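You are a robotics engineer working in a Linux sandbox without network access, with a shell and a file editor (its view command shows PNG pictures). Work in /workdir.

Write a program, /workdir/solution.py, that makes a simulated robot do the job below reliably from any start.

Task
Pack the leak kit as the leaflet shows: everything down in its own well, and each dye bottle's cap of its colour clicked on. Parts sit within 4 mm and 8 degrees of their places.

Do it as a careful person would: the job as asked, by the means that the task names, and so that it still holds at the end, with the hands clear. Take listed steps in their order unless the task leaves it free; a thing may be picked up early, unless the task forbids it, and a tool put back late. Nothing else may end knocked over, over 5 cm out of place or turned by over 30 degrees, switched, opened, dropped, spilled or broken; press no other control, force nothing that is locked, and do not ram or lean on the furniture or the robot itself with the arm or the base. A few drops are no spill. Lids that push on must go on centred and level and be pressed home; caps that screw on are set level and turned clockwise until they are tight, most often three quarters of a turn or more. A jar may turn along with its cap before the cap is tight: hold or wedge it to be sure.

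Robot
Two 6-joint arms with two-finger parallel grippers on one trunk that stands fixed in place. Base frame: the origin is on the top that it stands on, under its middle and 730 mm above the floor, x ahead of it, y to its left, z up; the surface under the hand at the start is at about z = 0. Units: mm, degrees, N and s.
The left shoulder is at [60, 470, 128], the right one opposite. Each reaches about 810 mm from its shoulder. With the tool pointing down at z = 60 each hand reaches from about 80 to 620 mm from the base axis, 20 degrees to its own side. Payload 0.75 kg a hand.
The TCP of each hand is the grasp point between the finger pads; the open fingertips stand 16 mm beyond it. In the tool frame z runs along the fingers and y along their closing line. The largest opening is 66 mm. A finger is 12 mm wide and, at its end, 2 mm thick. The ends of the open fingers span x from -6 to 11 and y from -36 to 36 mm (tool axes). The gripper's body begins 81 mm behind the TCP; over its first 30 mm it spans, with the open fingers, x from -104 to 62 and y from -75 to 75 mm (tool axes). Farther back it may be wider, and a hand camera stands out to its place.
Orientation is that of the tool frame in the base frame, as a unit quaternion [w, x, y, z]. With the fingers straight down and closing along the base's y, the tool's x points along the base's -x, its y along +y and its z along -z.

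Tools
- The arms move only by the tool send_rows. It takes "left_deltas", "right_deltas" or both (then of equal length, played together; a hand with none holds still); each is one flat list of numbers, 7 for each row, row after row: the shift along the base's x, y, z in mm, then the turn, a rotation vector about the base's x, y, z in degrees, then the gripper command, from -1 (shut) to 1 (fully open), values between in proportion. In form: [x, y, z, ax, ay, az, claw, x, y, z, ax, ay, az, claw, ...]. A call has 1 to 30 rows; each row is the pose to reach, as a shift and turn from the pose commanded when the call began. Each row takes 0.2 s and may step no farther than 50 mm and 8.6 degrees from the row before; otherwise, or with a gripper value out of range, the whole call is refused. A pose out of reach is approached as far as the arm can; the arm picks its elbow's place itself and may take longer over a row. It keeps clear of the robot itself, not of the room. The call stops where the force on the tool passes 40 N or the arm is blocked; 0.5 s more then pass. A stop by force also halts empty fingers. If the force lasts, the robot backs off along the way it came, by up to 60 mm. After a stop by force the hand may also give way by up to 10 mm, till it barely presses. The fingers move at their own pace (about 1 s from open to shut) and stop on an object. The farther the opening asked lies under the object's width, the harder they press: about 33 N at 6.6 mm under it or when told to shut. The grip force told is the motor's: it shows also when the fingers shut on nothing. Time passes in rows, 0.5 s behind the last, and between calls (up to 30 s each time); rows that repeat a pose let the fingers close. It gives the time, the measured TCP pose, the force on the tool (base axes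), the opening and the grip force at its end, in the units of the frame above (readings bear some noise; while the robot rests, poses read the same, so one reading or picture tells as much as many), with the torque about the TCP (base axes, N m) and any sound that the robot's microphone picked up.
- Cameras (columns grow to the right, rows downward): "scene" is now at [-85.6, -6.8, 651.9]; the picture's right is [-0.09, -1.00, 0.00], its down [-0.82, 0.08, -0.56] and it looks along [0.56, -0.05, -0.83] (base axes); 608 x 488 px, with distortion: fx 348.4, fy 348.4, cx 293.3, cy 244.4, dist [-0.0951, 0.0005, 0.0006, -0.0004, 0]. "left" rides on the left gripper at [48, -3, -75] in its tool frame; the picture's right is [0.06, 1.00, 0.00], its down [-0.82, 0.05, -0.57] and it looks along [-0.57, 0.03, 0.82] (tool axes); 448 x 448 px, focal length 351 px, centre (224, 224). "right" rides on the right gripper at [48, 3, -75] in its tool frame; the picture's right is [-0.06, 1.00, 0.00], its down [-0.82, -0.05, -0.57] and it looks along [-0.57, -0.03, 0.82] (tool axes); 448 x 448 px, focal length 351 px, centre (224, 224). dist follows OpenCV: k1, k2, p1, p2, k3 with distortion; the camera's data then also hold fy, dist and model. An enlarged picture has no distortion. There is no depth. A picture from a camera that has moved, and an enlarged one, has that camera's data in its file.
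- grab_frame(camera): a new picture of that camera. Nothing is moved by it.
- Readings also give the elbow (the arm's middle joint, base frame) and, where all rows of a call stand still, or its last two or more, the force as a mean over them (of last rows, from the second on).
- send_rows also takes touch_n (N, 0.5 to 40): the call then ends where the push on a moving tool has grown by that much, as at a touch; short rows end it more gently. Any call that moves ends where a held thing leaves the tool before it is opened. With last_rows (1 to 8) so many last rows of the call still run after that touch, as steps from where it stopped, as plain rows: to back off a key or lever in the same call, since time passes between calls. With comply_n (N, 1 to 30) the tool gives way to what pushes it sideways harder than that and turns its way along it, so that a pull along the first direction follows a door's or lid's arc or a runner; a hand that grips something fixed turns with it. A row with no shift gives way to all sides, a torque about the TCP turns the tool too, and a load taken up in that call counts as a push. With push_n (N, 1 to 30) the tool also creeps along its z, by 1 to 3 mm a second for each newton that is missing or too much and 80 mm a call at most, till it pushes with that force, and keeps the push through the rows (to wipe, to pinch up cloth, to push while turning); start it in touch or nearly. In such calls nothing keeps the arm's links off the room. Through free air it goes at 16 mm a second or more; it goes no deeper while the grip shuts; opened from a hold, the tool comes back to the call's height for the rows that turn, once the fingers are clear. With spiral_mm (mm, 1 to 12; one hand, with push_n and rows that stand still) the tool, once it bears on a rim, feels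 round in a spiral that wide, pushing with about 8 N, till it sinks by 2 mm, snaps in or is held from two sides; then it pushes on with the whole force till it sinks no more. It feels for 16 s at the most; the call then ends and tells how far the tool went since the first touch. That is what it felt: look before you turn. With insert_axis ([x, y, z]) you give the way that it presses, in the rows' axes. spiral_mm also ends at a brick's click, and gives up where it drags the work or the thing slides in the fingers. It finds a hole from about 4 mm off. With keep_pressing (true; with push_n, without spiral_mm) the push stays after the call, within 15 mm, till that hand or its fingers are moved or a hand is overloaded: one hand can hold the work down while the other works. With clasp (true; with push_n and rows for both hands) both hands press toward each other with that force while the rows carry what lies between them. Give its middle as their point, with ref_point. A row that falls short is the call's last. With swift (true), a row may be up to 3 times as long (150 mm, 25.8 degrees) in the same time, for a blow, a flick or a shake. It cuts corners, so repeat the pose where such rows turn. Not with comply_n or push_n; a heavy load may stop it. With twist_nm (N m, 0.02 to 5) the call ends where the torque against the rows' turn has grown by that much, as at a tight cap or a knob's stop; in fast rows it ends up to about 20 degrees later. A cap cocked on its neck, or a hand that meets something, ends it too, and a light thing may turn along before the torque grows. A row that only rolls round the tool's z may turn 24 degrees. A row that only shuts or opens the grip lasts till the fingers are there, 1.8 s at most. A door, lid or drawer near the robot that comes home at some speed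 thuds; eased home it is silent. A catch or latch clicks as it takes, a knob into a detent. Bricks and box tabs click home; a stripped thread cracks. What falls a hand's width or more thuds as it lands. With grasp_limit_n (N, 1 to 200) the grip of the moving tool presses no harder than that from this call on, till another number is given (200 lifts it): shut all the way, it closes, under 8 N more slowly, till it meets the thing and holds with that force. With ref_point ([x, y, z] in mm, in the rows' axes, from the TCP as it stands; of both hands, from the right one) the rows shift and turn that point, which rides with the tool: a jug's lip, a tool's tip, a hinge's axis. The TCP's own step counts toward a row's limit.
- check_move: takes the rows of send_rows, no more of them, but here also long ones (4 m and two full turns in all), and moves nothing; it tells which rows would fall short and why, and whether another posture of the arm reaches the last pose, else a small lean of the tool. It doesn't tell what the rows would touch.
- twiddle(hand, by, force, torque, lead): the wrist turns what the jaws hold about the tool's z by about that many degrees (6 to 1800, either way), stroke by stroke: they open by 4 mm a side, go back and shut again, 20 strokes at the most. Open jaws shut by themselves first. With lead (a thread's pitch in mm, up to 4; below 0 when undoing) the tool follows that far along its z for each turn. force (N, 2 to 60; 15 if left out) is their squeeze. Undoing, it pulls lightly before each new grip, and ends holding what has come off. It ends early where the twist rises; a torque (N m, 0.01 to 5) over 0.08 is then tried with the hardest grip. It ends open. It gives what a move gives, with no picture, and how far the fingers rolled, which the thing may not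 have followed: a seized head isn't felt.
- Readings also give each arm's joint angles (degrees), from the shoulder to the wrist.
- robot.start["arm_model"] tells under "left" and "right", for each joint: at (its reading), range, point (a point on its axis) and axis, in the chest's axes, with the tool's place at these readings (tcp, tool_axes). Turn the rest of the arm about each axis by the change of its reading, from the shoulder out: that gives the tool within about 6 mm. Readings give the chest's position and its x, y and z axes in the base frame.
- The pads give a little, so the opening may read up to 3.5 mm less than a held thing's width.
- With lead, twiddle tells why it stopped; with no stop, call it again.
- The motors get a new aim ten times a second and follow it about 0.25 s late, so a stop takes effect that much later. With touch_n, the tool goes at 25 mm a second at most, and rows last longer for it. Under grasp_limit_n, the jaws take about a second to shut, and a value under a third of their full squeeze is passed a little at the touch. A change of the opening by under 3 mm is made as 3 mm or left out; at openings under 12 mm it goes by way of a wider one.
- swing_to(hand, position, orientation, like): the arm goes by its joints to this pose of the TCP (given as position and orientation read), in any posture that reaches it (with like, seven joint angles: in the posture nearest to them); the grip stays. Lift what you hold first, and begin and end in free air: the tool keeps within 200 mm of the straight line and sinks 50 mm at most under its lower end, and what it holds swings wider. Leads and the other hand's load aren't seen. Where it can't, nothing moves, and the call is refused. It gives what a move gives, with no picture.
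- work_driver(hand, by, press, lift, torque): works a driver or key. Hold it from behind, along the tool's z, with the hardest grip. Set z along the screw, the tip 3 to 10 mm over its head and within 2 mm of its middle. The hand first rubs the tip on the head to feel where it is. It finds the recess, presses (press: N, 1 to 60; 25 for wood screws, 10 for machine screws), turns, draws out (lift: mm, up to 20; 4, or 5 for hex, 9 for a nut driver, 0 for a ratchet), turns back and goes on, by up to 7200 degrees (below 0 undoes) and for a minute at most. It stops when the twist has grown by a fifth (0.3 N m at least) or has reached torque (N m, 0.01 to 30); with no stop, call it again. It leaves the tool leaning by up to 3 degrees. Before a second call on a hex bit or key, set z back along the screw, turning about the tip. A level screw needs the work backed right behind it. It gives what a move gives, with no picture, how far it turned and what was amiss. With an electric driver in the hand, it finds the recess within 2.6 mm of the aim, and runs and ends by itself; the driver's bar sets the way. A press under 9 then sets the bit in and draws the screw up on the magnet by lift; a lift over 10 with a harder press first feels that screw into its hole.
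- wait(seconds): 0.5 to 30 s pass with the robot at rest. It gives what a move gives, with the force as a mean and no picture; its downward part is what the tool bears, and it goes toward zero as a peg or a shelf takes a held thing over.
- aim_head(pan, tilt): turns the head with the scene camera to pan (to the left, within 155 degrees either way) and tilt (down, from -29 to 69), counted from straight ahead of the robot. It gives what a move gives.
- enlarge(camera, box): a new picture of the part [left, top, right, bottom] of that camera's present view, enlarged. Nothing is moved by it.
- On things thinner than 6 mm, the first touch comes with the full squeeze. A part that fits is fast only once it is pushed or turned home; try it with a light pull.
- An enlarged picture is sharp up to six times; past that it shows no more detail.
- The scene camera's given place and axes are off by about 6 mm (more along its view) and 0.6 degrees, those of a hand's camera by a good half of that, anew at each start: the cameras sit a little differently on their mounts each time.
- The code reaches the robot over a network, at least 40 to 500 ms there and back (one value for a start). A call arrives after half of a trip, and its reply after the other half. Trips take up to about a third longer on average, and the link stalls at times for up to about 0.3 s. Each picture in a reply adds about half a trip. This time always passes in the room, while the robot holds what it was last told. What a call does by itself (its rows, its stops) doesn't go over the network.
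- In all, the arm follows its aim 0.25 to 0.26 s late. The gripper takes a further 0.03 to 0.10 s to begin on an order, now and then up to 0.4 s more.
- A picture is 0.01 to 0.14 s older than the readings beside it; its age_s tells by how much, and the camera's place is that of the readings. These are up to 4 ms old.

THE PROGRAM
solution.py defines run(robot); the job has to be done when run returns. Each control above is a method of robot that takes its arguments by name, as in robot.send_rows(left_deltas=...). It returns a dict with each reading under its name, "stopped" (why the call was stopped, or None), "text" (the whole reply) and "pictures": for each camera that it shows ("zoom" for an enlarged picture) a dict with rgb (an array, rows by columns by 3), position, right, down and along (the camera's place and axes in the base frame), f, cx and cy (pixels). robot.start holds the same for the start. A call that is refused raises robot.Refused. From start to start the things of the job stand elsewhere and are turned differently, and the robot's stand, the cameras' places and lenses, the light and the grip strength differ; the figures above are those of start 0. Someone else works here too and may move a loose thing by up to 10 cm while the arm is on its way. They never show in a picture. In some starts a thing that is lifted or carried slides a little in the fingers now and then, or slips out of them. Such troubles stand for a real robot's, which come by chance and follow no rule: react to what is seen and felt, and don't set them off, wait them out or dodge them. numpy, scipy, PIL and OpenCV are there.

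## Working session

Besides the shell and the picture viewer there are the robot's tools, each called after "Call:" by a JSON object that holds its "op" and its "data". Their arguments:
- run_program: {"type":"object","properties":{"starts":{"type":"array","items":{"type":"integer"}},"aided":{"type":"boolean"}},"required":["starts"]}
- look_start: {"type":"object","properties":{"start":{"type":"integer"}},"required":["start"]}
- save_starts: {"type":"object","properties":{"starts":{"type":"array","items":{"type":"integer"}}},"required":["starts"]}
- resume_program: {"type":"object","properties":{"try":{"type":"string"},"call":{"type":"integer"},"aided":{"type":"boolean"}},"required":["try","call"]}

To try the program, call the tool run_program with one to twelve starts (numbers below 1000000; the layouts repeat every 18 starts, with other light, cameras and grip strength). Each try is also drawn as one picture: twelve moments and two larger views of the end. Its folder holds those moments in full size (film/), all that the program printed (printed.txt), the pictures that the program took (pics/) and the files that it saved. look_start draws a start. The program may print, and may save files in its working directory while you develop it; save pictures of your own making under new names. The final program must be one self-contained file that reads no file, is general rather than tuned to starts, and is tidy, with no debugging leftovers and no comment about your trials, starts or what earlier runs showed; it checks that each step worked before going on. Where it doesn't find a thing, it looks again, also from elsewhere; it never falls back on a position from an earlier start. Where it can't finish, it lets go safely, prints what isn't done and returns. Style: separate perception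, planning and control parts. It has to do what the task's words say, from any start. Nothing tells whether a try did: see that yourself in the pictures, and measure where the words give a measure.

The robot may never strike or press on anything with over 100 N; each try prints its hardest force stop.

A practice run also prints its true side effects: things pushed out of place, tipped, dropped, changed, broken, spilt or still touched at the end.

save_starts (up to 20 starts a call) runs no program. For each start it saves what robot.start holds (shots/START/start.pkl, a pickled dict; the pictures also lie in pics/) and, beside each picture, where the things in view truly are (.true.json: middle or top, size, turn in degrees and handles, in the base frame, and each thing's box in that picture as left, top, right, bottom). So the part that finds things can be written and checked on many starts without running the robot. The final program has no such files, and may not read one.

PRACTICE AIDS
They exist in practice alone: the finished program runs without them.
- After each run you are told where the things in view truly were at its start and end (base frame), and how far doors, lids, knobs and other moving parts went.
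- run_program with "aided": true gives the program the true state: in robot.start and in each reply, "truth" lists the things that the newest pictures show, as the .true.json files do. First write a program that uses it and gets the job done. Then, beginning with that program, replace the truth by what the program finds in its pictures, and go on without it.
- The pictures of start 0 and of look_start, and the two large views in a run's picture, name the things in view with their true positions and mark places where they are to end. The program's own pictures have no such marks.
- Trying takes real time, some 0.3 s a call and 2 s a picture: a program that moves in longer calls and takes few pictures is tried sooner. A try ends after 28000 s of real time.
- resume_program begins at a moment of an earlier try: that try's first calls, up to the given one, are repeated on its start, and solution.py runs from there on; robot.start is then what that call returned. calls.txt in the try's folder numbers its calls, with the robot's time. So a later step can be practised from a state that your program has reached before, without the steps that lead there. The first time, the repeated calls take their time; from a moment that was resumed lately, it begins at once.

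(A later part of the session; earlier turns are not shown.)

```bash
cd /workdir && cat src/d_wsearch.py src/e_kin.py
```

```text
# ======================================================================================
# Perception: searching pictures for the case, the leaflet and the parts
# ======================================================================================

PLAIN = [PAINT[name] for name in ('mat', 'foam', 'table')]


class Survey:
    """A view at half its size, with how well the known bodies explain each of its pixels."""

    def __init__(self, view, bodies, small_things=True):
        self.view, self.small_things, (width, height) = view, small_things, view.size // 2
        self.pixels = 2 * grid(range(width), range(height)) + .5
        self.rays = view.rays(self.pixels).reshape(-1, 3)
        self.depth, self.paint, _ = (a.reshape(height, width) for a in cast(bodies, view.eye, self.rays))
        small = cv2.resize(view.rgb[:2 * height, :2 * width], (int(width), int(height)), interpolation=cv2.INTER_AREA)
        self.tones, plain = tones(small), np.isin(self.paint, PLAIN)
        self.misfits, self.known = {}, np.where(self.paint == PAINT['unknown'], 3, 6).astype(np.float32)
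        if small_things:
            span = np.clip(30 * view.f / np.median(np.minimum(self.depth, 1000)), 8, 100)
            usual = tones(cv2.medianBlur(small, 2 * int(span) + 1))
            self.known = np.minimum(self.known, (((self.tones - usual) / np.float32([.05, .07, .11])) ** 2).sum(-1))
        plain = plain if (self.paint == PAINT['mat']).mean() < .03 else self.paint == PAINT['mat']
        if plain.any():
            self.tones -= np.median(self.tones[plain] - PAINT_TONES[self.paint[plain]], 0)
        self.explain(self.paint)
        self.known[self.paint == PAINT['finger']] = 0

    def misfit(self, paint):
        """How unlike a paint each pixel is; shade and glare make a colour paler, but keep its hue."""
        if paint not in self.misfits:
            tone = PAINT_TONES[paint]
            strength, hue = np.linalg.norm(tone[:2]), unit(tone[:2])
            axes = np.array([np.r_[hue, 0] / (.12 + .25 * strength), np.r_[-hue[1], hue[0], 0] / (.06 + .08 * strength), Z / .27])
            axes *= 2 if paint in PLAIN else 1
            self.misfits[paint] = np.minimum((((self.tones - tone) @ axes.T.astype(np.float32)) ** 2).sum(-1), 9)
        return self.misfits[paint]

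    def explain(self, paints):
        for paint in np.unique(paints[paints >= 0]):
            near = cv2.dilate((paints == paint).astype(np.uint8), np.ones((3, 3), np.uint8)) > 0
            self.known[near] = np.minimum(self.known, self.misfit(paint))[near]

    def add(self, shape, T):
        """Takes one more body as known, with all that lies within its outline."""
        depth, paint, _ = (a.reshape(self.depth.shape) for a in cast([(shape, T)], self.view.eye, self.rays))
        inside = depth < self.depth
        self.explain(np.where(inside, paint, -1))
        self.known[inside], self.depth[inside] = 0, depth[inside]

    def unexplained(self, points, size):
        """Whether anything that is not yet known shows at these points, or within size of them."""
        pixels = self.view.project(points)
        span = int(size * self.view.f / np.median(np.linalg.norm(points - self.view.eye, axis=1)) / 2) + 1
        u, v = np.clip(pixels / 2, 0, self.view.size // 2 - 1).astype(int).T
        return self.view.shows(pixels, 8) & (cv2.blur(self.known, (span, span))[v, u] >= 1.2 * self.small_things - 1e-3)

    def sweep(self, shape, T, shifts):
        """How much better the pixels are explained with the shape at T moved by each of the shifts, less what stays
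        unexplained round its outline."""
        view, middles = self.view, apply(T, [shape.middle])[0] + shifts
        far = ((middles - view.eye) @ view.place[:3, 2:3]).astype(np.float32)
        size = np.sort(shape.high - shape.low)
        steps = np.arange(-1.3 * shape.reach, 1.3 * shape.reach, np.sqrt(size[1] * size[2]) / 11) * 1.2 * view.f / far.mean()
        offsets = grid(steps, steps).reshape(-1, 2).astype(np.float32)
        depth, paints, which = cast([(shape, shifted(T, shifts.mean(0)))], view.eye,
                                    view.rays(view.project(middles.mean(0)) + offsets))
        inside = which == 0
        ring = cv2.dilate(inside.astype(np.uint8).reshape(len(steps), -1), np.ones((3, 3), np.uint8)).ravel() > inside
        centres = view.project(middles).astype(np.float32)

        def cells(mask):
            return tuple(np.clip((centres[:, k:k + 1] + far.mean() / far * offsets[mask, k]) / 2 + .25, 0,
                                 self.known.shape[1 - k] - 1).astype(np.int32) for k in (1, 0))

        kinds, layer, counts = np.unique(paints[inside], return_inverse=True, return_counts=True)
        v, u = cells(inside)
        gains = np.array([self.known - self.misfit(paint) for paint in kinds])[layer, v, u]
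        weights = counts[layer] ** -.5 / np.sqrt(counts).sum()
        if not self.small_things:
            return gains @ weights
        away = np.linalg.norm(middles - view.eye, axis=1)[:, None] + depth[inside] - np.linalg.norm(middles.mean(0) - view.eye)
        return (gains * (self.depth[v, u] > away - 12)) @ weights - .4 * self.known[cells(ring)].mean(1)


def likely_poses(surveys, shape, poses, places, count, apart):
    """The best (score, pose, view) triples for a shape at these poses moved to these places, some way apart."""
    found, middle = [], places + apply(poses[0], [shape.middle])[0] * Z
    nearest = np.argmin([survey.view.off_centre(middle) for survey in surveys], 0)
    for k, survey in enumerate(surveys):
        here = places[(nearest == k) & survey.unexplained(middle, shape.reach)]
        for T in poses if len(here) else ():
            scores = survey.sweep(shape, T, here)
            for _ in range(4):
                best = scores.argmax()
                found.append((scores[best], shifted(T, here[best]), survey.view))
                scores[np.linalg.norm(here - here[best], axis=1) < apart] = -np.inf
    found.sort(key=lambda triple: -triple[0])
    kept = []
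    for triple in found:
        near = [other for other in kept if np.linalg.norm(apply(other[1] - triple[1], [shape.middle])) < apart]
        if len(kept) < count and len(near) < 3 and all(np.abs(other[1] - triple[1])[:3, :3].max() > .3 for other in near):
            kept.append(triple)
    return kept


class Overview:
    """The scene camera, its pose set right by the case that stands level on the mat."""

    def __init__(self, robot):
        self.robot, self.fix, self.whole = robot, np.eye(4), None

    def aim(self, pan):
        self.robot.aim_head(pan=float(pan), tilt=50.)
        self.whole = self.robot.grab_frame(camera='scene')['pictures']['scene']

    def look(self, centre, radius):
        """An enlarged view of what lies within radius of a point."""
        whole = View(self.whole)
        local = (np.asarray(centre) - whole.eye) @ whole.place[:3, :3]
        flat, (k1, k2) = local[:2] / local[2], self.whole['dist'][:2]
        half = np.minimum(radius / local[2] * whole.f * whole.size / whole.size[1], whole.size / 2 - 1)
        middle = flat * (1 + k1 * (flat @ flat) + k2 * (flat @ flat) ** 2) * whole.f + whole.centre
        middle = np.clip(middle, half, whole.size - half)
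        view = View(self.robot.enlarge(camera='scene', box=np.r_[middle - half, middle + half].tolist())['pictures']['zoom'])
        view.place = self.fix @ view.place
        return view


RESTING, ASKEW = np.array([6, 6, 1, 1, 1, 12.]), np.array([6, 6, 6, 12, 12, 12.])


def wing_pose(view, part, T, around):
    """A bung's pose, turned about its axis to where the outline of its wing agrees best with the view."""
    wing, around = Shape(part.shape.solids[-1:]), around + [(Shape(part.shape.solids[:-1]), T)]

    def agreement(turn):
        contour = Contour(view, wing, turn, around)
        if not len(contour.points):
            return 0
        pixels, normals, scale = contour.project(turn)
        strength = contour.strength(pixels, normals, np.array([-.7, 0, .7]) * np.median(scale)).max(1)
        return (np.minimum(strength, 1).sum() + 1.5) / (len(strength) + 10)

    return max(T @ spin(2, np.arange(0, 180, 4)), key=agreement)


def best_fit(view, part, guess, around, spread, reach):
    """Fits a part; a cap, much the same from both ends, is tried both ways round, and a bung's wing at all angles."""
    guesses = [guess] + [guess @ turned(np.eye(4), about(0, 180), part.middle)] * (part.bottle is not None)
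    fits = [Fit([view], part.shape, T, around, spread, reach) for T in guesses]
    if part.winged and reach > 3:
        fits.append(Fit([view], part.shape, wing_pose(view, part, fits[0].pose, around), around, spread, 2))
    return max(fits, key=lambda fit: fit.merit)


class Finder:
    """Keeps the world's poses in step with what the scene camera shows."""

    def __init__(self, world, overview):
        self.world, self.overview = world, overview

    def find_case(self):
        world, view = self.world, self.overview.look([460, 0, FOAM_TOP], 330)
        ground = [(world.fixtures[0], pose([460, y, FOAM_TOP])) for y in (-150, 150)]
        places = np.insert(grid(range(330, 620, 10), range(-250, 251, 10)).reshape(-1, 2), 2, FOAM_TOP, 1)
        guesses = likely_poses([Survey(view, ground, False)], world.case_shape, spin(2, np.arange(0, 360, 10)), places, 4, 40)
        fit = max((Fit([view], world.case_shape, T, ground, [12, 12, 8, .6, .6, 5], 20) for _, T, _ in guesses),
                  key=lambda fit: fit.quality)
        fit = Fit([view], world.case_shape, fit.pose, [(shape, fit.pose) for shape in world.fixtures], [8, 8, 8, .6, .6, 2], 3)
        if fit.quality > .6:
            world.case = pose(np.r_[fit.pose[:2, 3], FOAM_TOP], about(2, heading(fit.pose[:3, 0])))
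            self.overview.fix = world.case @ inverse(fit.pose) @ self.overview.fix
        return fit.quality > .6

    def find_leaflet(self, least):
        world, view = self.world, self.overview.look([200, 0, 80], 400)
        around, shape = world.bodies(world.leaflet_shape), world.leaflet_shape
        places = np.insert(grid(range(100, 300, 8), range(-240, 241, 8)).reshape(-1, 2), 2, 0, 1)
        guesses = likely_poses([Survey(view, around, False)], shape, spin(2, pitches(35, 5)), places, 8, 20)
        fit = max((Fit([view], shape, T, around, [15, 40, 1, .2, .2, 4], 40) for _, T, _ in guesses), key=lambda fit: fit.quality)
        if fit.quality > least:
            world.leaflet = fit.pose
        return fit.quality > least

    def find_workplace(self):
        """Finds the case and the leaflet, turning the head if need be."""
        for pan, least in ((0, .7), (-20, .7), (20, .7), (0, .5)):
            self.overview.aim(pan)
            if self.find_case() and self.find_leaflet(least):
                return True
        return False

    def panorama(self):
        return [self.overview.look(centre, 235) for centre in apply(self.world.case, [(0, y, -20) for y in (-300, 0, 300)])]

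    def follow_case(self, view, arms):
        """If the case has been shoved, moves it in the world, and with it the mat and all that lies on them."""
        world = self.world
        fit = Fit([view], world.case_shape, world.case, world.bodies(world.case_shape) + arms, [6, 6, .1, .05, .05, 2], 10)
        shove = difference(fit.pose, world.case)
        if fit.quality > .6 and fit.count > 150 and np.abs(shove * (1, 1, 0, 0, 0, 3)).max() > 1.2:
            moved = pose(world.case[:3, 3] + shove[:3] * (1, 1, 0), about(2, heading(fit.pose[:3, 0])))
            for part in world.parts:
                if part.pose is not None and world.level(part.centre()[:2]) > 0:
                    part.pose = moved @ inverse(world.case) @ part.pose
            world.case = moved

    def review(self, parts, arms):
        """Forgets those of these parts that are in plain view of the camera, but no longer where they were."""
        views, gone = self.panorama(), []
        self.follow_case(views[1], arms)
        for part in parts:
            view = min(views, key=lambda view: view.off_centre(part.centre()))
            fit = Fit([view], part.shape, part.pose, self.world.bodies(part.shape) + arms, [2, 2, 1.5, 2, 2, 4], 3)
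            bare = len(Contour(view, part.shape, part.pose, []).points)
            if fit.quality < .33 and fit.expected > .5 * bare:
                gone.append(part)
        for part in gone:
            self.world.lose(part)
        return gone

    def audit(self, arms):
        """Takes those parts as not packed that plainly show out of their seats."""
        world = self.world
        views = [self.overview.look(centre, 100) for centre in apply(world.case, [(0, y, 10) for y in (-100, 0, 100)])]
        self.follow_case(self.overview.look(world.case[:3, 3], 235), arms)
        for part in [part for part in world.parts if part.packed]:
            view = min(views, key=lambda view: view.off_centre(part.centre()))
            fit = Fit([view], part.shape, part.pose, world.bodies(part.shape) + arms, [2, 2, 2, 3, 3, 4], 5)
            if fit.expected > 30:
                seen, part.pose = part.pose, fit.pose
                part.packed, part.pose = fit.quality > .4 and world.near_seat(part, 4, 4, 8), seen

    def inventory(self, views, arms, thorough):
        """Searches the views for the parts whose place isn't known: the surest finds first, to rule out their looks."""
        world = self.world
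        surveys = [Survey(view, world.bodies(*[part.shape for part in world.parts]) + arms) for view in views]
        for part in world.parts:
            for survey in surveys if part.pose is not None else ():
                survey.add(part.shape, part.pose)
        found = []
        for least in (.68, .55, .42):
            for part in sorted(world.missing(), key=lambda part: part.drab):
                fit = self.search(part, surveys, arms, part.rests if thorough else part.rests[:part.usual], thorough, least)
                if fit:
                    part.pose, found = fit.pose, found + [part]
                    for survey in surveys:
                        survey.add(part.shape, part.pose)
        return found

    def search(self, part, surveys, arms, rests, thorough, least):
        """Looks for a part that rests in one of these ways; gives the best fit, if it is of the least quality."""
        world, around = self.world, self.world.bodies(part.shape) + arms
        hunches = [(world.case @ home, [1.5, 5, 1, 1, 1, 1.5], least - .2) for home in part.homes]
        if part.last is not None:
            seats = [world.seat(part)] if part.bottle is None or part.bottle.pose is not None else []
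            hunches += [(T, [3, 3, 4, 4, 4, 6], max(least, .6)) for T in seats + [part.last]]
        for T, spread, enough in hunches:
            view = min((survey.view for survey in surveys), key=lambda view: view.off_centre(T[:3, 3]))
            fit = Fit([view], part.shape, T, around, spread, 6)
            if fit.quality > enough and fit.count > 25:
                return fit
        guesses = []
        for rest in rests:
            poses = spin(2, part.headings(rest, 20)) @ rest
            guesses += likely_poses(surveys, part.shape, poses, world.ground(thorough), 6 if least > .6 else 12, 15)
        best, merit = None, 0
        for score, T, view in sorted(guesses, key=lambda triple: -triple[0])[:8 if least > .6 else 16]:
            for spread in [RESTING, ASKEW][:1 + thorough] if score > 0 and score / 8 + .9 > merit else ():
                fit = Fit([view], part.shape, T, around, spread, 8)
                if fit.quality > least and fit.count > 15 and fit.quality + score / 8 - .1 * (spread is ASKEW) > merit:
                    best, merit = fit, fit.quality + score / 8 - .1 * (spread is ASKEW)
        return best

    def inspect(self, part, arms):
        """Sharpens a part's pose in an enlarged view."""
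        view = self.overview.look(part.centre(), 95)
        fit = best_fit(view, part, part.pose, self.world.bodies(part.shape) + arms, [3, 3, 1, 3, 3, 8], 4)
        if fit.quality > .45:
            part.pose = fit.pose


# ======================================================================================
# Kinematics, and their calibration against what the hand's camera sees
# ======================================================================================

SHOULDER = np.eye(6)[1]


class Kinematics:
    """One arm: as its readings tell it (nominal), and as it truly stands (tool, camera).

    The true arm differs by an offset in each joint, and by the seats of the shoulder and of the camera. What is
    still wrong at the place where the hand works is taken up by fix.
    """

    LOW, HIGH = np.array([-100, -70, 21, -105, 14, -171]), np.array([100, 68.5, 150, 105, 122, 171])
    GIVE = np.array([1, 1, 3, 3, 2, 1.4])
    DOUBT = np.r_[np.full(6, 2.), 8, 8, 8, .6, .6, .6, 3.5, 3.5, 3.5, .4, .4, .4]
    FLANGE = np.array([[0, 0, 1], [0, 1, 0], [-1, 0, 0.]])

    def __init__(self, model, chest, mount):
        points = np.array(model['point']) + chest
        self.shoulder, self.side, self.mount = points[1], np.sign(points[1, 1]), mount
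        upper = points[3] - points[1]
        self.upper, self.fore = np.linalg.norm(upper), np.linalg.norm(points[5] - points[3])
        self.hand = np.linalg.norm(np.array(model['tcp']) + chest - points[5])
        self.crook = angle_between(upper, Z) * np.sign(upper[:2] @ (points[5] - points[3])[:2]) - model['at'][1]
        self.errors, self.covariance, self.sightings = np.zeros(18), np.diag(self.DOUBT ** 2), []
        self.fix = np.eye(4)

    def nominal(self, q):
        """The tool's pose, the elbow and the wrist."""
        q = np.asarray(q, float)
        waist = about(2, -self.side * q[..., 0])
        elbow = self.shoulder + (waist @ about(1, q[..., 1] + self.crook))[..., 2] * self.upper
        fore = waist @ about(1, q[..., 1] + q[..., 2] - 90)
        wrist = elbow + fore[..., 0] * self.fore
        turn = (fore @ about(0, -self.side * q[..., 3]) @ about(1, q[..., 4]) @ about(0, -self.side * q[..., 5])
                @ self.FLANGE)
        return pose(wrist + turn[..., 2] * self.hand, turn), elbow, wrist

    def stand(self, errors):
        return self.fix @ pose(self.shoulder) @ twist(errors[6:12]) @ pose(-self.shoulder)

    def tool(self, q, errors=None):
        errors = self.errors if errors is None else errors
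        return self.stand(errors) @ self.nominal(q + errors[:6])[0]

    def limbs(self, q):
        """The tool's pose, the elbow and the wrist as they truly stand, for an array of postures."""
        stand, (T, elbow, wrist) = self.stand(self.errors), self.nominal(q + self.errors[:6])
        return stand @ T, apply(stand, elbow), apply(stand, wrist)

    def lens(self, errors=None):
        """The camera's pose in the tool frame."""
        return self.mount @ twist((self.errors if errors is None else errors)[12:])

    def solve(self, T, leeway=0.):
        """The joint readings that put the tool at the poses T, and whether they are within the limits and a leeway."""
        T = inverse(self.stand(self.errors)) @ T
        wrist = T[..., :3, 3] - T[..., :3, 2] * self.hand - self.shoulder
        far, out = np.linalg.norm(wrist, axis=-1), np.hypot(wrist[..., 0], wrist[..., 1])
        cosine = (self.upper ** 2 + far ** 2 - self.fore ** 2) / (2 * self.upper * far)
        lean = np.arctan2(out, wrist[..., 2]) - np.arccos(np.clip(cosine, -1, 1))
        pitch = np.degrees(np.arctan2(self.upper * np.cos(lean) - wrist[..., 2], out - self.upper * np.sin(lean)))
        bearing, lift = np.degrees(np.arctan2(wrist[..., 1], wrist[..., 0])), np.degrees(lean) - self.crook
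        m = np.swapaxes(about(2, bearing) @ about(1, pitch), -1, -2) @ T[..., :3, :3] @ self.FLANGE.T
        rolls = -self.side * np.degrees([np.arctan2(m[..., 1, 0], -m[..., 2, 0]), np.arctan2(m[..., 0, 1], m[..., 0, 2])])
        q = np.stack([-self.side * bearing, lift, pitch + 90 - lift, rolls[0],
                      np.degrees(np.arccos(np.clip(m[..., 0, 0], -1, 1))), rolls[1]], -1) - self.errors[:6]
        return q, (cosine < 1) & ((q > self.LOW - leeway * self.GIVE) & (q < self.HIGH + leeway * self.GIVE)).all(-1)

    def heaved(self, q, rise, point=(0, 0, 0)):
        """The postures after the shoulder alone has raised a point of the tool."""
        out = np.linalg.norm((self.tool(q) @ pose(point))[..., :2, 3] - self.shoulder[:2], axis=-1)
        return q - np.multiply.outer(np.degrees(rise / out), SHOULDER)

    def parking(self):
        """A posture out of the way of the work and of the scene camera."""
        return self.solve(pose([300, self.side * 600, 240], about(2, self.side * 28) @ DOWN))[0]

    def jacobian(self, q, point=(0, 0, 0)):
        """Shift and turn of a point of the tool for a degree of each joint."""
        return difference(self.nominal(q + .01 * np.eye(6))[0] @ pose(point), self.nominal(q)[0] @ pose(point)).T / .01

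    def doubt(self, q, point):
        """The covariance of the shift and turn by which things at a point are seen wrong from a posture."""
        lever = pose(apply(inverse(self.tool(q) @ self.lens()), [point])[0])
        poses = np.array([self.tool(q, errors) @ self.lens(errors) @ lever for errors in self.errors + .01 * np.eye(19, 18)])
        slope = difference(poses[:-1], poses[-1]).T / .01
        return slope @ self.covariance @ slope.T + np.diag([.8, .8, .8, .2, .2, .2]) ** 2

    def learn(self, q, seen, about_point, covariance):
        """Refits the errors, given one more true camera pose with the covariance of its shift and turn about a point."""
        floor = np.diag([.3, .3, .3, .08, .08, .08]) ** 2
        lever = pose(apply(inverse(seen), [about_point])[0])
        self.sightings.append((q, seen @ lever, lever, np.linalg.cholesky(np.linalg.inv(covariance + floor)).T))
        joints, targets, levers, weights = (np.array(a) for a in zip(*self.sightings))

        def misfit(errors):
            return (weights @ difference(self.tool(joints, errors) @ self.lens(errors) @ levers, targets)[..., None])[..., 0]

        trust = np.ones(len(joints))
        for _ in range(4):
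            now = misfit(self.errors)
            slope = np.stack([(misfit(self.errors + .01 * e) - now) / .01 for e in np.eye(18)], -1)
            normal = np.einsum('n,nki,nkj->ij', trust, slope, slope) + np.diag(self.DOUBT ** -2)
            pull = np.einsum('n,nki,nk->i', trust, slope, now) + self.errors / self.DOUBT ** 2
            self.errors = self.errors - np.linalg.solve(normal, pull)
            trust = 1 / (1 + (misfit(self.errors) ** 2).sum(1) / 40)
        self.covariance = np.linalg.inv(normal)
```

```bash
cd /workdir && cat src/f_plan.py
```

```text
# ======================================================================================
# Planning: clearance, routes, and the choice of arm, grasp and stopover
# ======================================================================================

class Space:
    """The free space round one arm."""

    ENOUGH = 22.
    FINGER_MARGINS = np.tile(1 + (Gripper.TIP[2] - Gripper.SECTIONS[:, 0]) / 14, 10)

    def __init__(self, world, kin):
        self.world, self.kin = world, kin

    def gaps(self, q, opening, left_out=(), held=None, enough=ENOUGH):
        """The least room (mm) round the arm in each posture; held is a part with its pose in the tool frame."""
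        T, elbow, wrist = self.kin.limbs(q)
        across, shares = unit(np.cross(Z, wrist - self.kin.shoulder))[:, None], np.linspace(0, 1, 9)[1:, None]
        upper = self.kin.shoulder + (elbow - self.kin.shoulder)[:, None] * shares[2:]
        fore = elbow[:, None] + (wrist - elbow)[:, None] * shares
        links = [link + side * across * half for side in (1, -1) for link, half in ((upper, 28), (fore, 30 - 22 * shares))]
        points = [apply(T, Gripper.fingers(opening)), apply(T, Gripper.BALLS[:, :3])] + links
        radii = [self.FINGER_MARGINS, Gripper.BALLS[:, 3], np.full(28, 36.)]
        if held:
            points, radii = points + [apply(T @ held[1], held[0].skin)], radii + [np.ones(len(held[0].skin))]
        points, radii = np.concatenate(points, 1).reshape(-1, 3), np.tile(np.concatenate(radii), len(q))
        low, high, room = points - radii[:, None], points + radii[:, None], np.full(len(points), enough)
        for shape, place in self.world.bodies(*left_out):
            corners = apply(place, shape.corners)
            near = np.flatnonzero(low[:, 2] < corners[:, 2].max() + enough)
            for k in (1, 0):
                near = near[(low[near, k] < corners[:, k].max() + enough) & (high[near, k] > corners[:, k].min() - enough)]
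            if len(near):
                away = shape.distance((points[near] - place[:3, 3]) @ place[:3, :3], radii[near] + enough)
                room[near] = np.minimum(room[near], away - radii[near])
        own = np.linalg.norm(apply(T, Gripper.BALLS[:, :3])[..., :2] - self.kin.shoulder[:2], axis=-1).min(1) - 85
        return np.minimum(room.reshape(len(q), -1).min(1), own)

    def exits(self, q):
        """Postures above and behind a posture."""
        T = self.kin.tool(q)
        ways = np.array([Z, unit(Z - T[:3, 2]), -T[:3, 2]])
        raised, ok = self.kin.solve(shifted(T, np.vstack([ways * 35, ways * 75])))
        return np.vstack([raised[ok], q - np.outer([3, 7, 15, 28], SHOULDER)])

    def route(self, start, goal, opening, left_out=(), held=None, roomy=35.):
        """Postures along a short path that keeps well clear of everything, with the room at each; or None."""
        random, exits = np.random.default_rng(0), [self.exits(start), self.exits(goal)]
        between = start + (goal - start) * random.uniform(-.1, 1.1, (30, 6)) + random.normal(size=(30, 6)) * (8, 6, 10, 10, 12, 0)
        between = np.clip(between - np.outer(random.uniform(5, 35, 30), SHOULDER), self.kin.LOW, self.kin.HIGH)
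        nodes = np.vstack([start, goal, *exits, between])
        owner = np.repeat([1, 0, 0, 1, 2], [1, 1, len(exits[0]), len(exits[1]), len(between)])

        def toll(room):
            return 1 + ((roomy - room) / 8) ** 2 + np.exp(np.minimum((5 - room) / 1.5, 12))

        rooms = self.gaps(nodes, opening, left_out, held, roomy)
        lengths = np.linalg.norm((nodes[:, None] - nodes) * (8, 8, 6, 3, 3, 2), axis=-1)
        costs = 25 + lengths + np.minimum(lengths, 40) * (toll(rooms)[:, None] + toll(rooms) - 2) / 4
        for end in (0, 1):
            costs[end, owner != end] = costs[owner != end, end] = 0
        legs, guessed = {}, np.ones(costs.shape, bool)
        for _ in range(300):
            before, path = dijkstra(costs, indices=0, return_predecessors=True)[1], [1]
            while path[0] != 0:
                path.insert(0, before[path[0]])
            unknown = [leg for leg in zip(path, path[1:]) if leg not in legs]
            if not unknown:
                postures, room = (np.concatenate(column) for column in zip(*(legs[leg] for leg in zip(path, path[1:]))))
                return (postures, room) if room.min() > min(3, rooms[:2].min() - 2) else None
            for a, b in unknown:
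                q = np.linspace(nodes[a], nodes[b], int(lengths[a, b] / 14) + 3)[1:]
                legs[a, b] = q, self.gaps(q, opening, left_out, held, roomy)
                costs[a, b], guessed[a, b] = 25 + lengths[a, b] * toll(legs[a, b][1]).mean(), False
            costs[guessed] *= 1.02
        return None

    def widest(self, postures, least, left_out):
        """The opening, of least or some more, that still leaves the fingers room in all these postures."""
        for opening in np.minimum(least + np.array([10, 7, 4]), Gripper.FULL_OPENING):
            if self.gaps(postures, opening, left_out).min() > min(3, self.gaps(postures, least, left_out).min() - .3):
                return opening
        return least

    def strain(self, T, leeway=0.):
        """The postures for these tool poses, and how awkward they are (inf where the arm can't take them)."""
        q, ok = self.kin.solve(T, leeway)
        spare = np.minimum(q - self.kin.LOW, self.kin.HIGH - q)
        cost = (np.maximum(1 - spare / (5, 5, 20, 10, 12, 10), 0) ** 2).sum(-1) * 3
        return q, np.where(ok, cost, np.inf)


class Move:
    """A carry: the arm, its grasp (the tool in the part's frame), the part's pose at the end, and the tool's then."""

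    def __init__(self, cost, arm=None, index=None, target=None, tool=None, final=False):
        self.cost, self.arm, self.index, self.target, self.tool, self.final = cost, arm, index, target, tool, final


class Planner:
    """Chooses how a part gets to its seat: in one carry, or with a stopover for a new grasp. With slack (mm) it makes
    do with less room, with joints nearer their ends, and with letting go higher up."""

    BACK, STOPOVER = 60., 9.

    def __init__(self, world, spaces, slack=0.):
        self.world, self.spaces, self.slack = world, spaces, slack

    def reach(self, arm, tools, rise, back):
        """Postures at each tool pose, above it and behind it, and a cost that knows nothing of obstacles."""
        space = self.spaces[arm]
        q, strain = space.strain(np.stack([tools, shifted(tools, rise * Z), tools @ pose(-back * Z)]), self.slack / 2)
        tilt, sight = angle_between(tools[..., :3, 2], -Z), angle_between((tools @ space.kin.mount)[..., :3, 2], -Z)
        cost = strain.max(0) + (tilt / 40) ** 2 + 3 * tools[..., 2, 1] ** 2 + (np.maximum(sight - 45, 0) / 25) ** 2
        level = np.abs(tools[..., 2, 1]) < .45 + self.slack / 20
        return q, np.where((np.ptp(q, axis=0).max(-1) < 45) & (tilt < 88) & level, cost, np.inf)

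    def rate(self, arm, part, tools, openings, rise, back):
        """The cost of these tool poses at a part, the fingers being that far open."""
        cost, down = np.full(tools.shape[:-2], np.inf), tools[..., 2, 2] < 0
        q, costs = self.reach(arm, tools[down], rise, back)
        openings, room = np.broadcast_to(openings, cost.shape)[down], np.full(len(costs), Space.ENOUGH)
        for postures, spare in zip(q, (0, 0, 3)):
            ok = np.flatnonzero(np.isfinite(costs))
            for some in np.array_split(ok, len(ok) // 1500 + 1) if len(ok) else ():
                room[some] = np.minimum(room[some], self.spaces[arm].gaps(postures[some], openings[some], [part.shape]) - spare)
            costs[room < -self.slack] = np.inf
        cost[down] = costs + 4 * np.exp(-np.maximum(room, -5) / 2.5)
        return cost

    def picks(self, arm, part, T, grasps):
        """For each grasp the least cost of taking the part from the pose T, and the tool's pose then."""
        tools = T @ part.spins[:, None] @ grasps.poses
        cost = self.rate(arm, part, tools, grasps.openings, 10, self.BACK)
        return cost.min(0), tools[cost.argmin(0), np.arange(len(grasps.poses))]

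    def places(self, arm, part, T, grasps, final):
        """For each grasp the least cost of setting the part down at the pose T, and the tool's pose when it lets go."""
        costs, poses = np.full(len(grasps.poses), np.inf), np.zeros(grasps.poses.shape)
        for lift in np.unique(np.linspace(0, part.drop * (1 + self.slack / 3) if final else 2 * self.slack, 4)):
            todo = np.flatnonzero(costs > .3 * lift + 1.5)
            tools = shifted(T, lift * Z) @ part.spins[:, None] @ grasps.poses[todo]
            cost = self.rate(arm, part, tools, grasps.releases[todo], final * part.depth - lift + 10, 35) + .3 * lift
            better = cost.min(0) < costs[todo]
            costs[todo[better]], poses[todo[better]] = cost.min(0)[better], tools[cost.argmin(0), np.arange(len(todo))][better]
        return costs, poses

    def first_move(self, part):
        """The arm, the tool's pose and the grasp to take the part with, or None."""
        taken = {arm: self.picks(arm, part, part.pose, part.grasps) for arm in self.spaces}
        move = self.carry(part, part.grasps, {arm: taken[arm][0] + part.grasps.costs for arm in self.spaces})
        if np.isfinite(move.cost):
            return move.arm, taken[move.arm][1][move.index], part.grasps[move.index]
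        return None

    def any_move(self, part, grasps):
        """The same with no thought of what comes next: to press a part on, or to get it out of an awkward place."""
        taken = {arm: self.picks(arm, part, part.pose, grasps) for arm in self.spaces}
        arm = min(taken, key=lambda arm: (taken[arm][0] + grasps.costs).min())
        k = (taken[arm][0] + grasps.costs).argmin()
        return (arm, taken[arm][1][k], grasps[k]) if np.isfinite(taken[arm][0][k]) else None

    def carry(self, part, grasps, costs, aside=False):
        """The cheapest way on for a part that is held by one of these grasps, at these costs for each arm."""
        seat, best = self.world.seat(part), Move(np.inf)

        def consider(target, final, onward):
            nonlocal best
            for arm, cost in costs.items():
                ok = np.flatnonzero(cost + onward < best.cost)
                if len(ok):
                    more, tools = self.places(arm, part, target, grasps[ok], final)
                    k = (cost[ok] + more).argmin()
                    move = Move(cost[ok[k]] + more[k] + onward, arm, ok[k], target, tools[k], final)
                    best = move if move.cost < best.cost else best

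        if not aside:
            consider(seat, True, 0)
        if best.cost > self.STOPOVER + 3 and any(np.isfinite(cost).any() for cost in costs.values()):
            lasts = {arm: self.places(arm, part, seat, part.grasps, True)[0] + part.grasps.costs for arm in self.spaces}
            for T, bound in self.stopovers(part, [(grasps, costs)] + [(part.grasps, lasts)] * (not aside)):
                if bound + self.STOPOVER < best.cost:
                    onward = [30.] * aside
                    for arm, cost in lasts.items():
                        ok = np.flatnonzero(np.isfinite(cost))
                        onward += list(cost[ok] + self.picks(arm, part, T, part.grasps[ok])[0]) if len(ok) else []
                    consider(T, False, self.STOPOVER + min(onward, default=np.inf))
        return best

    def resting_poses(self, part, rest, arms):
        """Poses on the mat or on the foam where the part rests safely, with room round it, in reach of these arms."""
        world = self.world
        local = np.vstack([grid(np.arange(-100, 170, 22), np.arange(-396, 397, 22)).reshape(-1, 2),
                           grid(np.arange(-84, 85, 7), np.arange(-140, 141, 7)).reshape(-1, 2)])
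        spots = apply(world.case, np.insert(local, 2, 0, 1))
        spots[:, 2] = world.level(spots[:, :2])
        body = apply(rest, part.skin)
        foot, body = (np.linalg.norm(points[:, :2], axis=1).max() for points in (body[body[:, 2] < body[:, 2].min() + 1.5], body))
        lying = abs(rest[2, 2]) < .99
        rim = local[:, None] + circle(foot + 5 if lying else foot - 1, 0, 4)[0][:, :2]
        hollow = np.any([well.holds(rim) for well in FOAM.wells], 0) | ((np.abs(rim) > FOAM.half - 2).any(-1) & (spots[:, 2:] > MAT_TOP))
        hollow |= lying & np.any([well.holds(local) for well in FOAM.wells], 0)[:, None]
        room = np.where(hollow.mean(1) > (0 if lying else .2), -1, 25.)
        ring = spots[:, None] + np.vstack([circle(r, 3, 12)[0] for r in (body, body / 2)])
        for shape, T in world.bodies(part.shape, *world.fixtures[:2]):
            gaps = shape.distance(apply(inverse(T), ring.reshape(-1, 3)), 25).reshape(len(spots), -1).min(1)
            room = np.minimum(room, np.where((shape is world.case_shape) & (spots[:, 2] > MAT_TOP), 12, gaps))
        far = [np.min([np.linalg.norm(spots[:, :2] - self.spaces[arm].kin.shoulder[:2], axis=1) for arm in side], 0) for side in arms]
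        cost = np.maximum(np.abs(np.array(far) - 440) - 60, 0).max(0) / 25 - room / 8 + 10 * hollow.mean(1)
        cost += np.linalg.norm(spots - world.seat(part)[:3, 3], axis=1) / 150 + np.where(room < 5, np.inf, 0)
        chosen = []
        while len(chosen) < 24 and np.isfinite(cost.min()):
            chosen.append(spots[cost.argmin()])
            cost[np.linalg.norm(spots - chosen[-1], axis=1) < 25] = np.inf
        return (pose(np.reshape(chosen, (-1, 3)))[:, None] @ spin(2, part.headings(rest, 30)) @ rest).reshape(-1, 4, 4)

    def stopovers(self, part, legs):
        """Poses to rest the part in, the most promising first, each with a lower bound of the cost of the legs."""
        legs = [(grasps, {arm: cost for arm, cost in costs.items() if np.isfinite(cost).any()}) for grasps, costs in legs]
        if not all(costs for _, costs in legs):
            return []
        poses = np.vstack([self.resting_poses(part, rest, [costs for _, costs in legs]) for rest in part.steady])
        bounds = np.zeros(len(poses))
        for grasps, costs in legs:
            alive, least = np.flatnonzero(np.isfinite(bounds)), np.full(len(poses), np.inf)
            for arm, cost in costs.items():
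                few = np.argsort(cost)[:np.isfinite(cost).sum()]
                for k in few[::len(few) // 16 + 1]:
                    tools = poses[alive, None] @ part.spins @ grasps.poses[k]
                    level = (tools[..., 2, 2] < -.2) & (np.abs(tools[..., 2, 1]) < .45)
                    reach = np.full(level.shape, np.inf)
                    reach[level] = self.reach(arm, tools[level], 10, self.BACK)[1]
                    least[alive] = np.minimum(least[alive], reach.min(1) + cost[k])
            bounds += least
        order = np.argsort(bounds)[:np.isfinite(bounds).sum()]
        return [(poses[k], bounds[k] + .5) for k in np.r_[order[:20], order[20::len(order) // 30 + 1]]]
```

```bash
cd /workdir && cat src/g_arm.py src/i_job.py
```

```text
# ======================================================================================
# Control: moving one arm and its fingers
# ======================================================================================

class Setback(Exception):
    """A step didn't go as planned."""


class Arm:
    """Moves one arm by joint paths, aiming ahead of each joint by its sag and its friction."""

    STIFFNESS = np.array([43, 265, 227, 10, 37, 10.4])  # N m / rad
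    JUMP = np.array([.12, .25, .6, .25, .5, .3])  # a joint that breaks loose goes at least so far
    SCATTER = np.array([.06, .12, .2, .1, .17, .13])  # and it comes to rest about so far from where it should
    TEAMS = np.insert((np.arange(32)[:, None] >> np.arange(5)) & 1, 1, 1, 1)  # the shoulder with any of the other joints

    def __init__(self, robot, name):
        self.robot, self.name, self.reading = robot, name, robot.start
        mount = inverse(self.read_pose()) @ View(robot.start['pictures'][name]).place
        self.kin = Kinematics(robot.start['arm_model'][name], np.array(robot.start['chest position']), mount)
        self.opening, self.aim, self.way, self.adrift = Gripper.FULL_OPENING, None, np.zeros(6), True
        self.trim = np.zeros((2, 6))  # what each joint's lag has been found to differ by, going back and going on
        self.clicks = 0

    def value(self, key):
        return self.reading[f'{self.name}_{key}']

    def read_pose(self):
        w, x, y, z = self.value('orientation')
        return pose(self.value('position'), Rotation.from_quat([x, y, z, w]).as_matrix())

    def joints(self):
        """The joint readings, sharpened by the finer reading of the tool's pose."""
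        q = np.delete(np.array(self.value('joint angles')), 2)
        weight = 1 / np.array([.1, .1, .1, .06, .06, .06])
        slope = self.kin.jacobian(q) * weight[:, None]
        miss = difference(self.read_pose(), self.kin.nominal(q)[0]) * weight
        return q + np.linalg.solve(slope.T @ slope + np.eye(6) / .05 ** 2, slope.T @ miss)

    def tool(self):
        return self.kin.tool(self.joints())

    def width(self):
        return self.value('gripper_width')

    def lag(self, q, way):
        """By how much the joints stay off their aim at q, when they last moved this way (-1 to 1 each)."""
        T, elbow, wrist = self.kin.nominal(q)
        out = [np.linalg.norm(p[:2] - self.kin.shoulder[:2]) for p in (elbow, wrist, wrist + 75 * T[:3, 2])]
        load = np.dot(out, [8.9e-3, 3.7e-3, 7.4e-3]) * np.array([0, 1, 0, 0, 0, 0])
        sag, friction = .21 * load + [0, 0, .33, 0, 0, 0], .07 * load + [.16, .63, .45, .19, .27, .22]
        return sag - way * friction + ((1 - way) * self.trim[0] + (1 + way) * self.trim[1]) / 2

    def note_lag(self, moved):
        """Learns from where these joints have come to rest in free air."""
        q = self.joints()
        self.trim += .3 * np.clip(q - self.aim - self.lag(q, self.way), -1, 1) * moved * (self.way == [[-1], [1]])

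    def command(self, control, **arguments):
        try:
            self.reading = getattr(self.robot, control)(**arguments)
        except self.robot.Refused as refusal:
            raise Setback(f'refused: {refusal}') from None
        self.clicks += 'click' in self.reading['text']
        if self.reading['stopped']:
            self.aim, self.way, self.adrift = self.joints(), np.zeros(6), True
            raise Setback(self.reading['stopped'])

    def anchor(self):
        """Makes the commanded pose known again, by commanding the present one outright. Needs free air."""
        q = self.joints()
        aim = q - self.lag(q, np.zeros(6))
        T = self.kin.nominal(aim)[0]
        x, y, z, w = Rotation.from_matrix(T[:3, :3]).as_quat().tolist()
        self.command('swing_to', hand=self.name, position=T[:3, 3].tolist(), orientation=[w, x, y, z], like=np.insert(q, 2, 0).tolist())
        self.aim, self.way, self.adrift = aim, np.zeros(6), False

    def play(self, aims, **options):
        """Sends one row for each aim, and more where aims lie too far apart."""
        rows = [self.aim]
        for aim in aims:
            step = difference(self.kin.nominal(aim)[0], self.kin.nominal(rows[-1])[0])
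            parts = int(max(np.linalg.norm(step[:3]) / 47, np.linalg.norm(step[3:]) / 8.2)) + 1
            rows += list(np.linspace(rows[-1], aim, parts + 1)[1:])
        rows = np.array(rows[1:])
        while len(rows):
            deltas = difference(self.kin.nominal(rows[:30])[0], self.kin.nominal(self.aim)[0])
            count = int(np.argmax(np.r_[np.linalg.norm(deltas[:, 3:], axis=1), 180] > 165))
            flat = np.c_[deltas[:count], np.full(count, 2 * self.opening / Gripper.FULL_OPENING - 1)].ravel().tolist()
            self.command('send_rows', **{self.name + '_deltas': flat}, **options)
            self.aim, rows = rows[count - 1], rows[count:]

    def follow(self, path, speed):
        """Goes through the joint readings of a path at a speed, or at one for each, setting off and arriving gently."""
        corners = np.vstack([self.joints(), path])
        marks = np.arange(len(corners))
        shares = np.linspace(0, len(path), 200)
        dense = np.array([np.interp(shares, marks, joint) for joint in corners.T]).T
        poses = self.kin.nominal(dense)[0]
        steps = difference(poses[1:], poses[:-1])
        spans = np.r_[0, np.maximum(np.linalg.norm(steps[:, :3], axis=1), 5.2 * np.linalg.norm(steps[:, 3:], axis=1)) + 1e-6]
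        gone, limit = np.cumsum(spans), np.interp(shares, marks[1:], np.broadcast_to(speed, len(path)))
        limit[[0, -1]] = 25
        clock = np.cumsum(spans / (limit + 4 * np.abs(gone[:, None] - gone)).min(1))
        ticks = np.linspace(0, clock[-1], int(clock[-1] / .2) + 2)[1:]
        aims, before = [], corners[0]
        for q in np.array([np.interp(ticks, clock, joint) for joint in dense.T]).T:
            self.way = np.clip(self.way + (q - before) / .08, -1, 1)
            aims.append(q - self.lag(q, self.way))
            before = q
        self.play(aims + aims[-1:])
        self.note_lag(np.ptp(corners, axis=0) > 1)

    def glide(self, goal, speed=60.):
        """Takes the tool to a pose on a straight line."""
        start = self.tool()
        step = difference(goal, start)
        shares = np.linspace(0, 1, int(np.abs(step).max() / 8) + 2)[1:, None]
        path, ok = self.kin.solve(pose(start[:3, 3] + shares * step[:3], rot(shares * step[3:]) @ start[:3, :3]), 2.5)
        if not ok.all() or np.abs(np.diff(np.vstack([self.joints(), path]), axis=0)).max() > 30:
            raise Setback('out of reach')
        self.follow(path, speed)

    def nudge(self, step, ahead=0., rows=1):
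        """Turns those joints whose step isn't zero, and leaves the others stuck where they are."""
        q, moving = self.joints(), step != 0
        self.way = np.where(moving, np.sign(step), self.way)
        return [np.where(moving, q + share * step + ahead - self.lag(q, self.way), self.aim)
                for share in np.r_[np.arange(1, rows + 1) / rows, 1]]

    def heave(self, rise):
        """Raises or lowers the tool by the shoulder alone, which never lets it swerve."""
        q = self.joints()
        self.play(self.nudge(self.kin.heaved(q, rise) - q, rows=int(abs(rise) / 7) + 1))

    def height(self, goal, point):
        """How far a point of the tool is above where the goal puts it."""
        return ((self.tool() - goal) @ pose(point))[2, 3]

    def correction(self, goal, point, tolerance):
        """The joints' step that brings a point of the tool to where the goal puts it. A joint takes no part where
        its scatter would cost more than it gains, by the tolerance of each shift and turn."""
        q = self.joints()
        landed = self.kin.heaved(q, -self.height(goal, point), point)
        miss = difference(goal @ pose(point), self.kin.tool(landed) @ pose(point))
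        slope = self.kin.jacobian(landed, point) / tolerance[:, None]
        teams = slope * self.TEAMS[:, None]
        across = np.swapaxes(teams, 1, 2)
        steps = np.linalg.solve(across @ teams + np.eye(6) / 2.5 ** 2, (across @ (miss / tolerance))[..., None])[..., 0]
        level = slope - np.outer(slope[:, 1], slope[2] / slope[2, 1])
        costs = ((miss / tolerance - steps @ slope.T) ** 2).sum(1) + self.TEAMS @ (.5 * ((level * self.SCATTER) ** 2).sum(0) + .5)
        return landed - q + steps[costs.argmin()]

    def line_up(self, goal, point, tolerance, tries=7):
        """Sets the other joints, in free air above the goal, so that the shoulder alone can lower the tool onto it.
        Tells whether anything had to move."""
        start = self.reading
        for _ in range(tries):
            step = self.correction(goal, point, tolerance) * (1 - SHOULDER)
            if not step.any():
                break
            q, rises = self.joints(), self.kin.jacobian(self.joints(), point)[2]
            lowest = self.height(goal, point) + np.minimum(step * rises - (step != 0) * self.JUMP * np.abs(rises), 0).sum()
            if lowest < 3:
                self.heave(6 - lowest)
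                continue
            short = (step != 0) & (np.abs(step) < self.JUMP)
            run_up = np.where(short, step + 1.4 * self.JUMP * np.where(np.abs(rises) > 1, np.sign(rises), -np.sign(step)), step)
            aims = self.nudge(run_up)
            if short.any():
                self.way = np.where(short, np.sign(step - run_up), self.way)
                aims += [np.where(short, q + step - self.lag(q, self.way), aims[-1])] * 2
            self.play(aims)
            self.note_lag(step != 0)
        return self.reading is not start

    def lower(self, goal, point, slack=1.2):
        """Lowers a point of the tool by the shoulder to the height that the goal gives it, never pressing hard; tells
        how far above that it stays."""
        for ahead in (-.1, .1, .4):
            height, q = self.height(goal, point), self.joints()
            if height < slack:
                break
            self.play(self.nudge(self.kin.heaved(q, -height, point) - q, ahead, int(height / 4) + 1))
        return self.height(goal, point)

    def sink(self, goal, point, tolerance):
        """Takes a point of the tool straight down to where the goal puts it; tells how far above that it stays."""
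        self.play(self.nudge(self.correction(goal, point, tolerance), rows=2))
        return self.height(goal, point)

    def press(self, force, point):
        """Presses straight down with a point of the tool, by aiming past the joints as far as they give under that
        force (N)."""
        q, self.way = self.joints(), SHOULDER
        give = np.degrees(-force * np.degrees(self.kin.jacobian(q, point)[2]) / 1000 / self.STIFFNESS)
        self.play([q + give - self.lag(q, self.way)] * 3)

    def relax(self):
        """Aims each joint at the middle of its friction, so that the tool presses on nothing and stays where it is."""
        q, self.way = self.joints(), np.zeros(6)
        self.play([q - self.lag(q, self.way)])

    def grip(self, opening, force=200.):
        """Sets the fingers, and waits till they are there or hold something."""
        rows = 1 + int(abs(opening - self.width()) / 33)
        self.opening = opening
        self.play([self.aim] * rows, grasp_limit_n=float(force))

    def look(self):
        """A view from the hand's camera, placed by the calibration."""
        return View(self.robot.grab_frame(camera=self.name)['pictures'][self.name], self.tool() @ self.kin.lens())


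# ======================================================================================
# The job: the leaflet's steps, with a check after each part and a way back from setbacks
# ======================================================================================

class Packer:
    def __init__(self, robot):
        self.world = World()
        self.hands = {name: Hand(robot, name, self.world) for name in ('left', 'right')}
        self.finder = Finder(self.world, Overview(robot))
        spaces = {name: hand.space for name, hand in self.hands.items()}
        self.planner, self.lenient = Planner(self.world, spaces), Planner(self.world, spaces, 2.)

    def attempt(self, step, *arguments, tries=1):
        """Runs a step; after a setback, brings the hands to order. Tells whether the step ran through."""
        for _ in range(tries):
            try:
                step(*arguments)
                return True
            except Setback as setback:
                print('setback:', setback)
            for hand in 2 * list(self.hands.values()):
                with suppress(Setback):
                    hand.recover()
        return False

    def arms(self):
        return [body for hand in self.hands.values() for body in hand.outline()]

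    def holder(self):
        return next((hand for hand in self.hands.values() if hand.part), None)

    def use(self, name):
        """The hand of this name, the other one being out of its way."""
        for other, hand in self.hands.items():
            if other != name:
                hand.park()
        return self.hands[name]

    def park(self):
        for hand in self.hands.values():
            hand.park()

    def prepare(self):
        """Finds everything, and calibrates the arms."""
        for hand in self.hands.values():
            if not hand.kin.sightings:
                hand.swing_out()
        if self.world.leaflet is None and not self.finder.find_workplace():
            raise Setback('the case or the leaflet is not found')
        self.survey(False)
        for name in self.hands:
            if not self.use(name).calibrate():
                raise Setback(f'the {name} hand does not see the case')

    def survey(self, thorough):
        for part in self.finder.inventory(self.finder.panorama(), self.arms(), thorough):
            self.finder.inspect(part, self.arms())

    def locate(self, part):
        """Checks that the loose parts still lie where they did, and looks for those that don't: from the head, and
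        for the part that is wanted now also from the hands."""
        self.finder.review([other for other in self.world.parts if other.pose is not None and not other.packed], self.arms())
        if self.world.missing():
            self.park()
            self.survey(True)
        for name in self.hands:
            for view in self.use(name).scout() if part.pose is None else ():
                self.finder.inventory([view], self.arms(), True)
                if part.pose is not None:
                    break
        if part.pose is None:
            raise Setback(f'the {part.name} is not found')

    def advance(self, part):
        """Takes a part one move nearer to being packed."""
        self.locate(part)
        for _ in range(3):
            lodged = self.world.lodged(part)
            first = (self.lenient.any_move(part, part.grasps) if lodged else self.planner.first_move(part)
                     or self.lenient.first_move(part) or self.lenient.any_move(part, part.skewed_grasps()))
            if first is None:
                raise Setback(f'no hand can take the {part.name}')
            hand = self.use(first[0])
            if hand.grasp(part, *first[1:]):
                if self.world.lodged(part):
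                    hand.press_on()
                    return hand.judge(part)
                hand.lift()
                return self.deliver(hand)
            if part.packed:
                return None
        raise Setback(f'the pose of the {part.name} is in doubt')

    def deliver(self, hand, aside=False):
        """Carries the held part to its seat or to a stopover, and looks how it lies there."""
        part, costs = hand.part, {hand.arm.name: np.zeros(1)}
        for _ in range(4):
            move = self.lenient.carry(part, hand.held_grasp(), costs, aside)
            if move.arm is None:
                move = self.lenient.carry(part, hand.held_grasp(), costs, True)
            if hand.put_back() if move.arm is None else hand.set_down(move):
                return hand.judge(part)
        raise Setback(f'the {part.name} keeps shifting in the fingers')

    def free_hands(self):
        """Sets down what a hand still holds after a setback."""
        for step in (lambda hand: self.deliver(hand, aside=True), Hand.put_back, Hand.abandon, Hand.let_go):
            if self.holder():
                self.attempt(step, self.holder())

    def pack(self, part):
        for _ in range(7):
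            if not part.packed and (part.bottle is None or part.bottle.packed):
                self.attempt(self.advance, part)
                self.free_hands()

    def check(self):
        """Looks over the packed parts with the hands clear, and takes those that seem amiss as not packed."""
        self.park()
        self.finder.audit(self.arms())


def run(robot):
    packer = Packer(robot)
    parts = packer.world.parts
    if packer.attempt(packer.prepare, tries=2):
        for _ in range(3):
            for part in parts:
                packer.pack(part)
            done = [part.packed for part in parts]
            if packer.attempt(packer.check, tries=3) and all(part.packed for part in parts) or not any(done):
                break
    left = [part.name for part in parts if not part.packed]
    print('Not packed: ' + ', '.join(left) if left else 'The kit is packed.')
```

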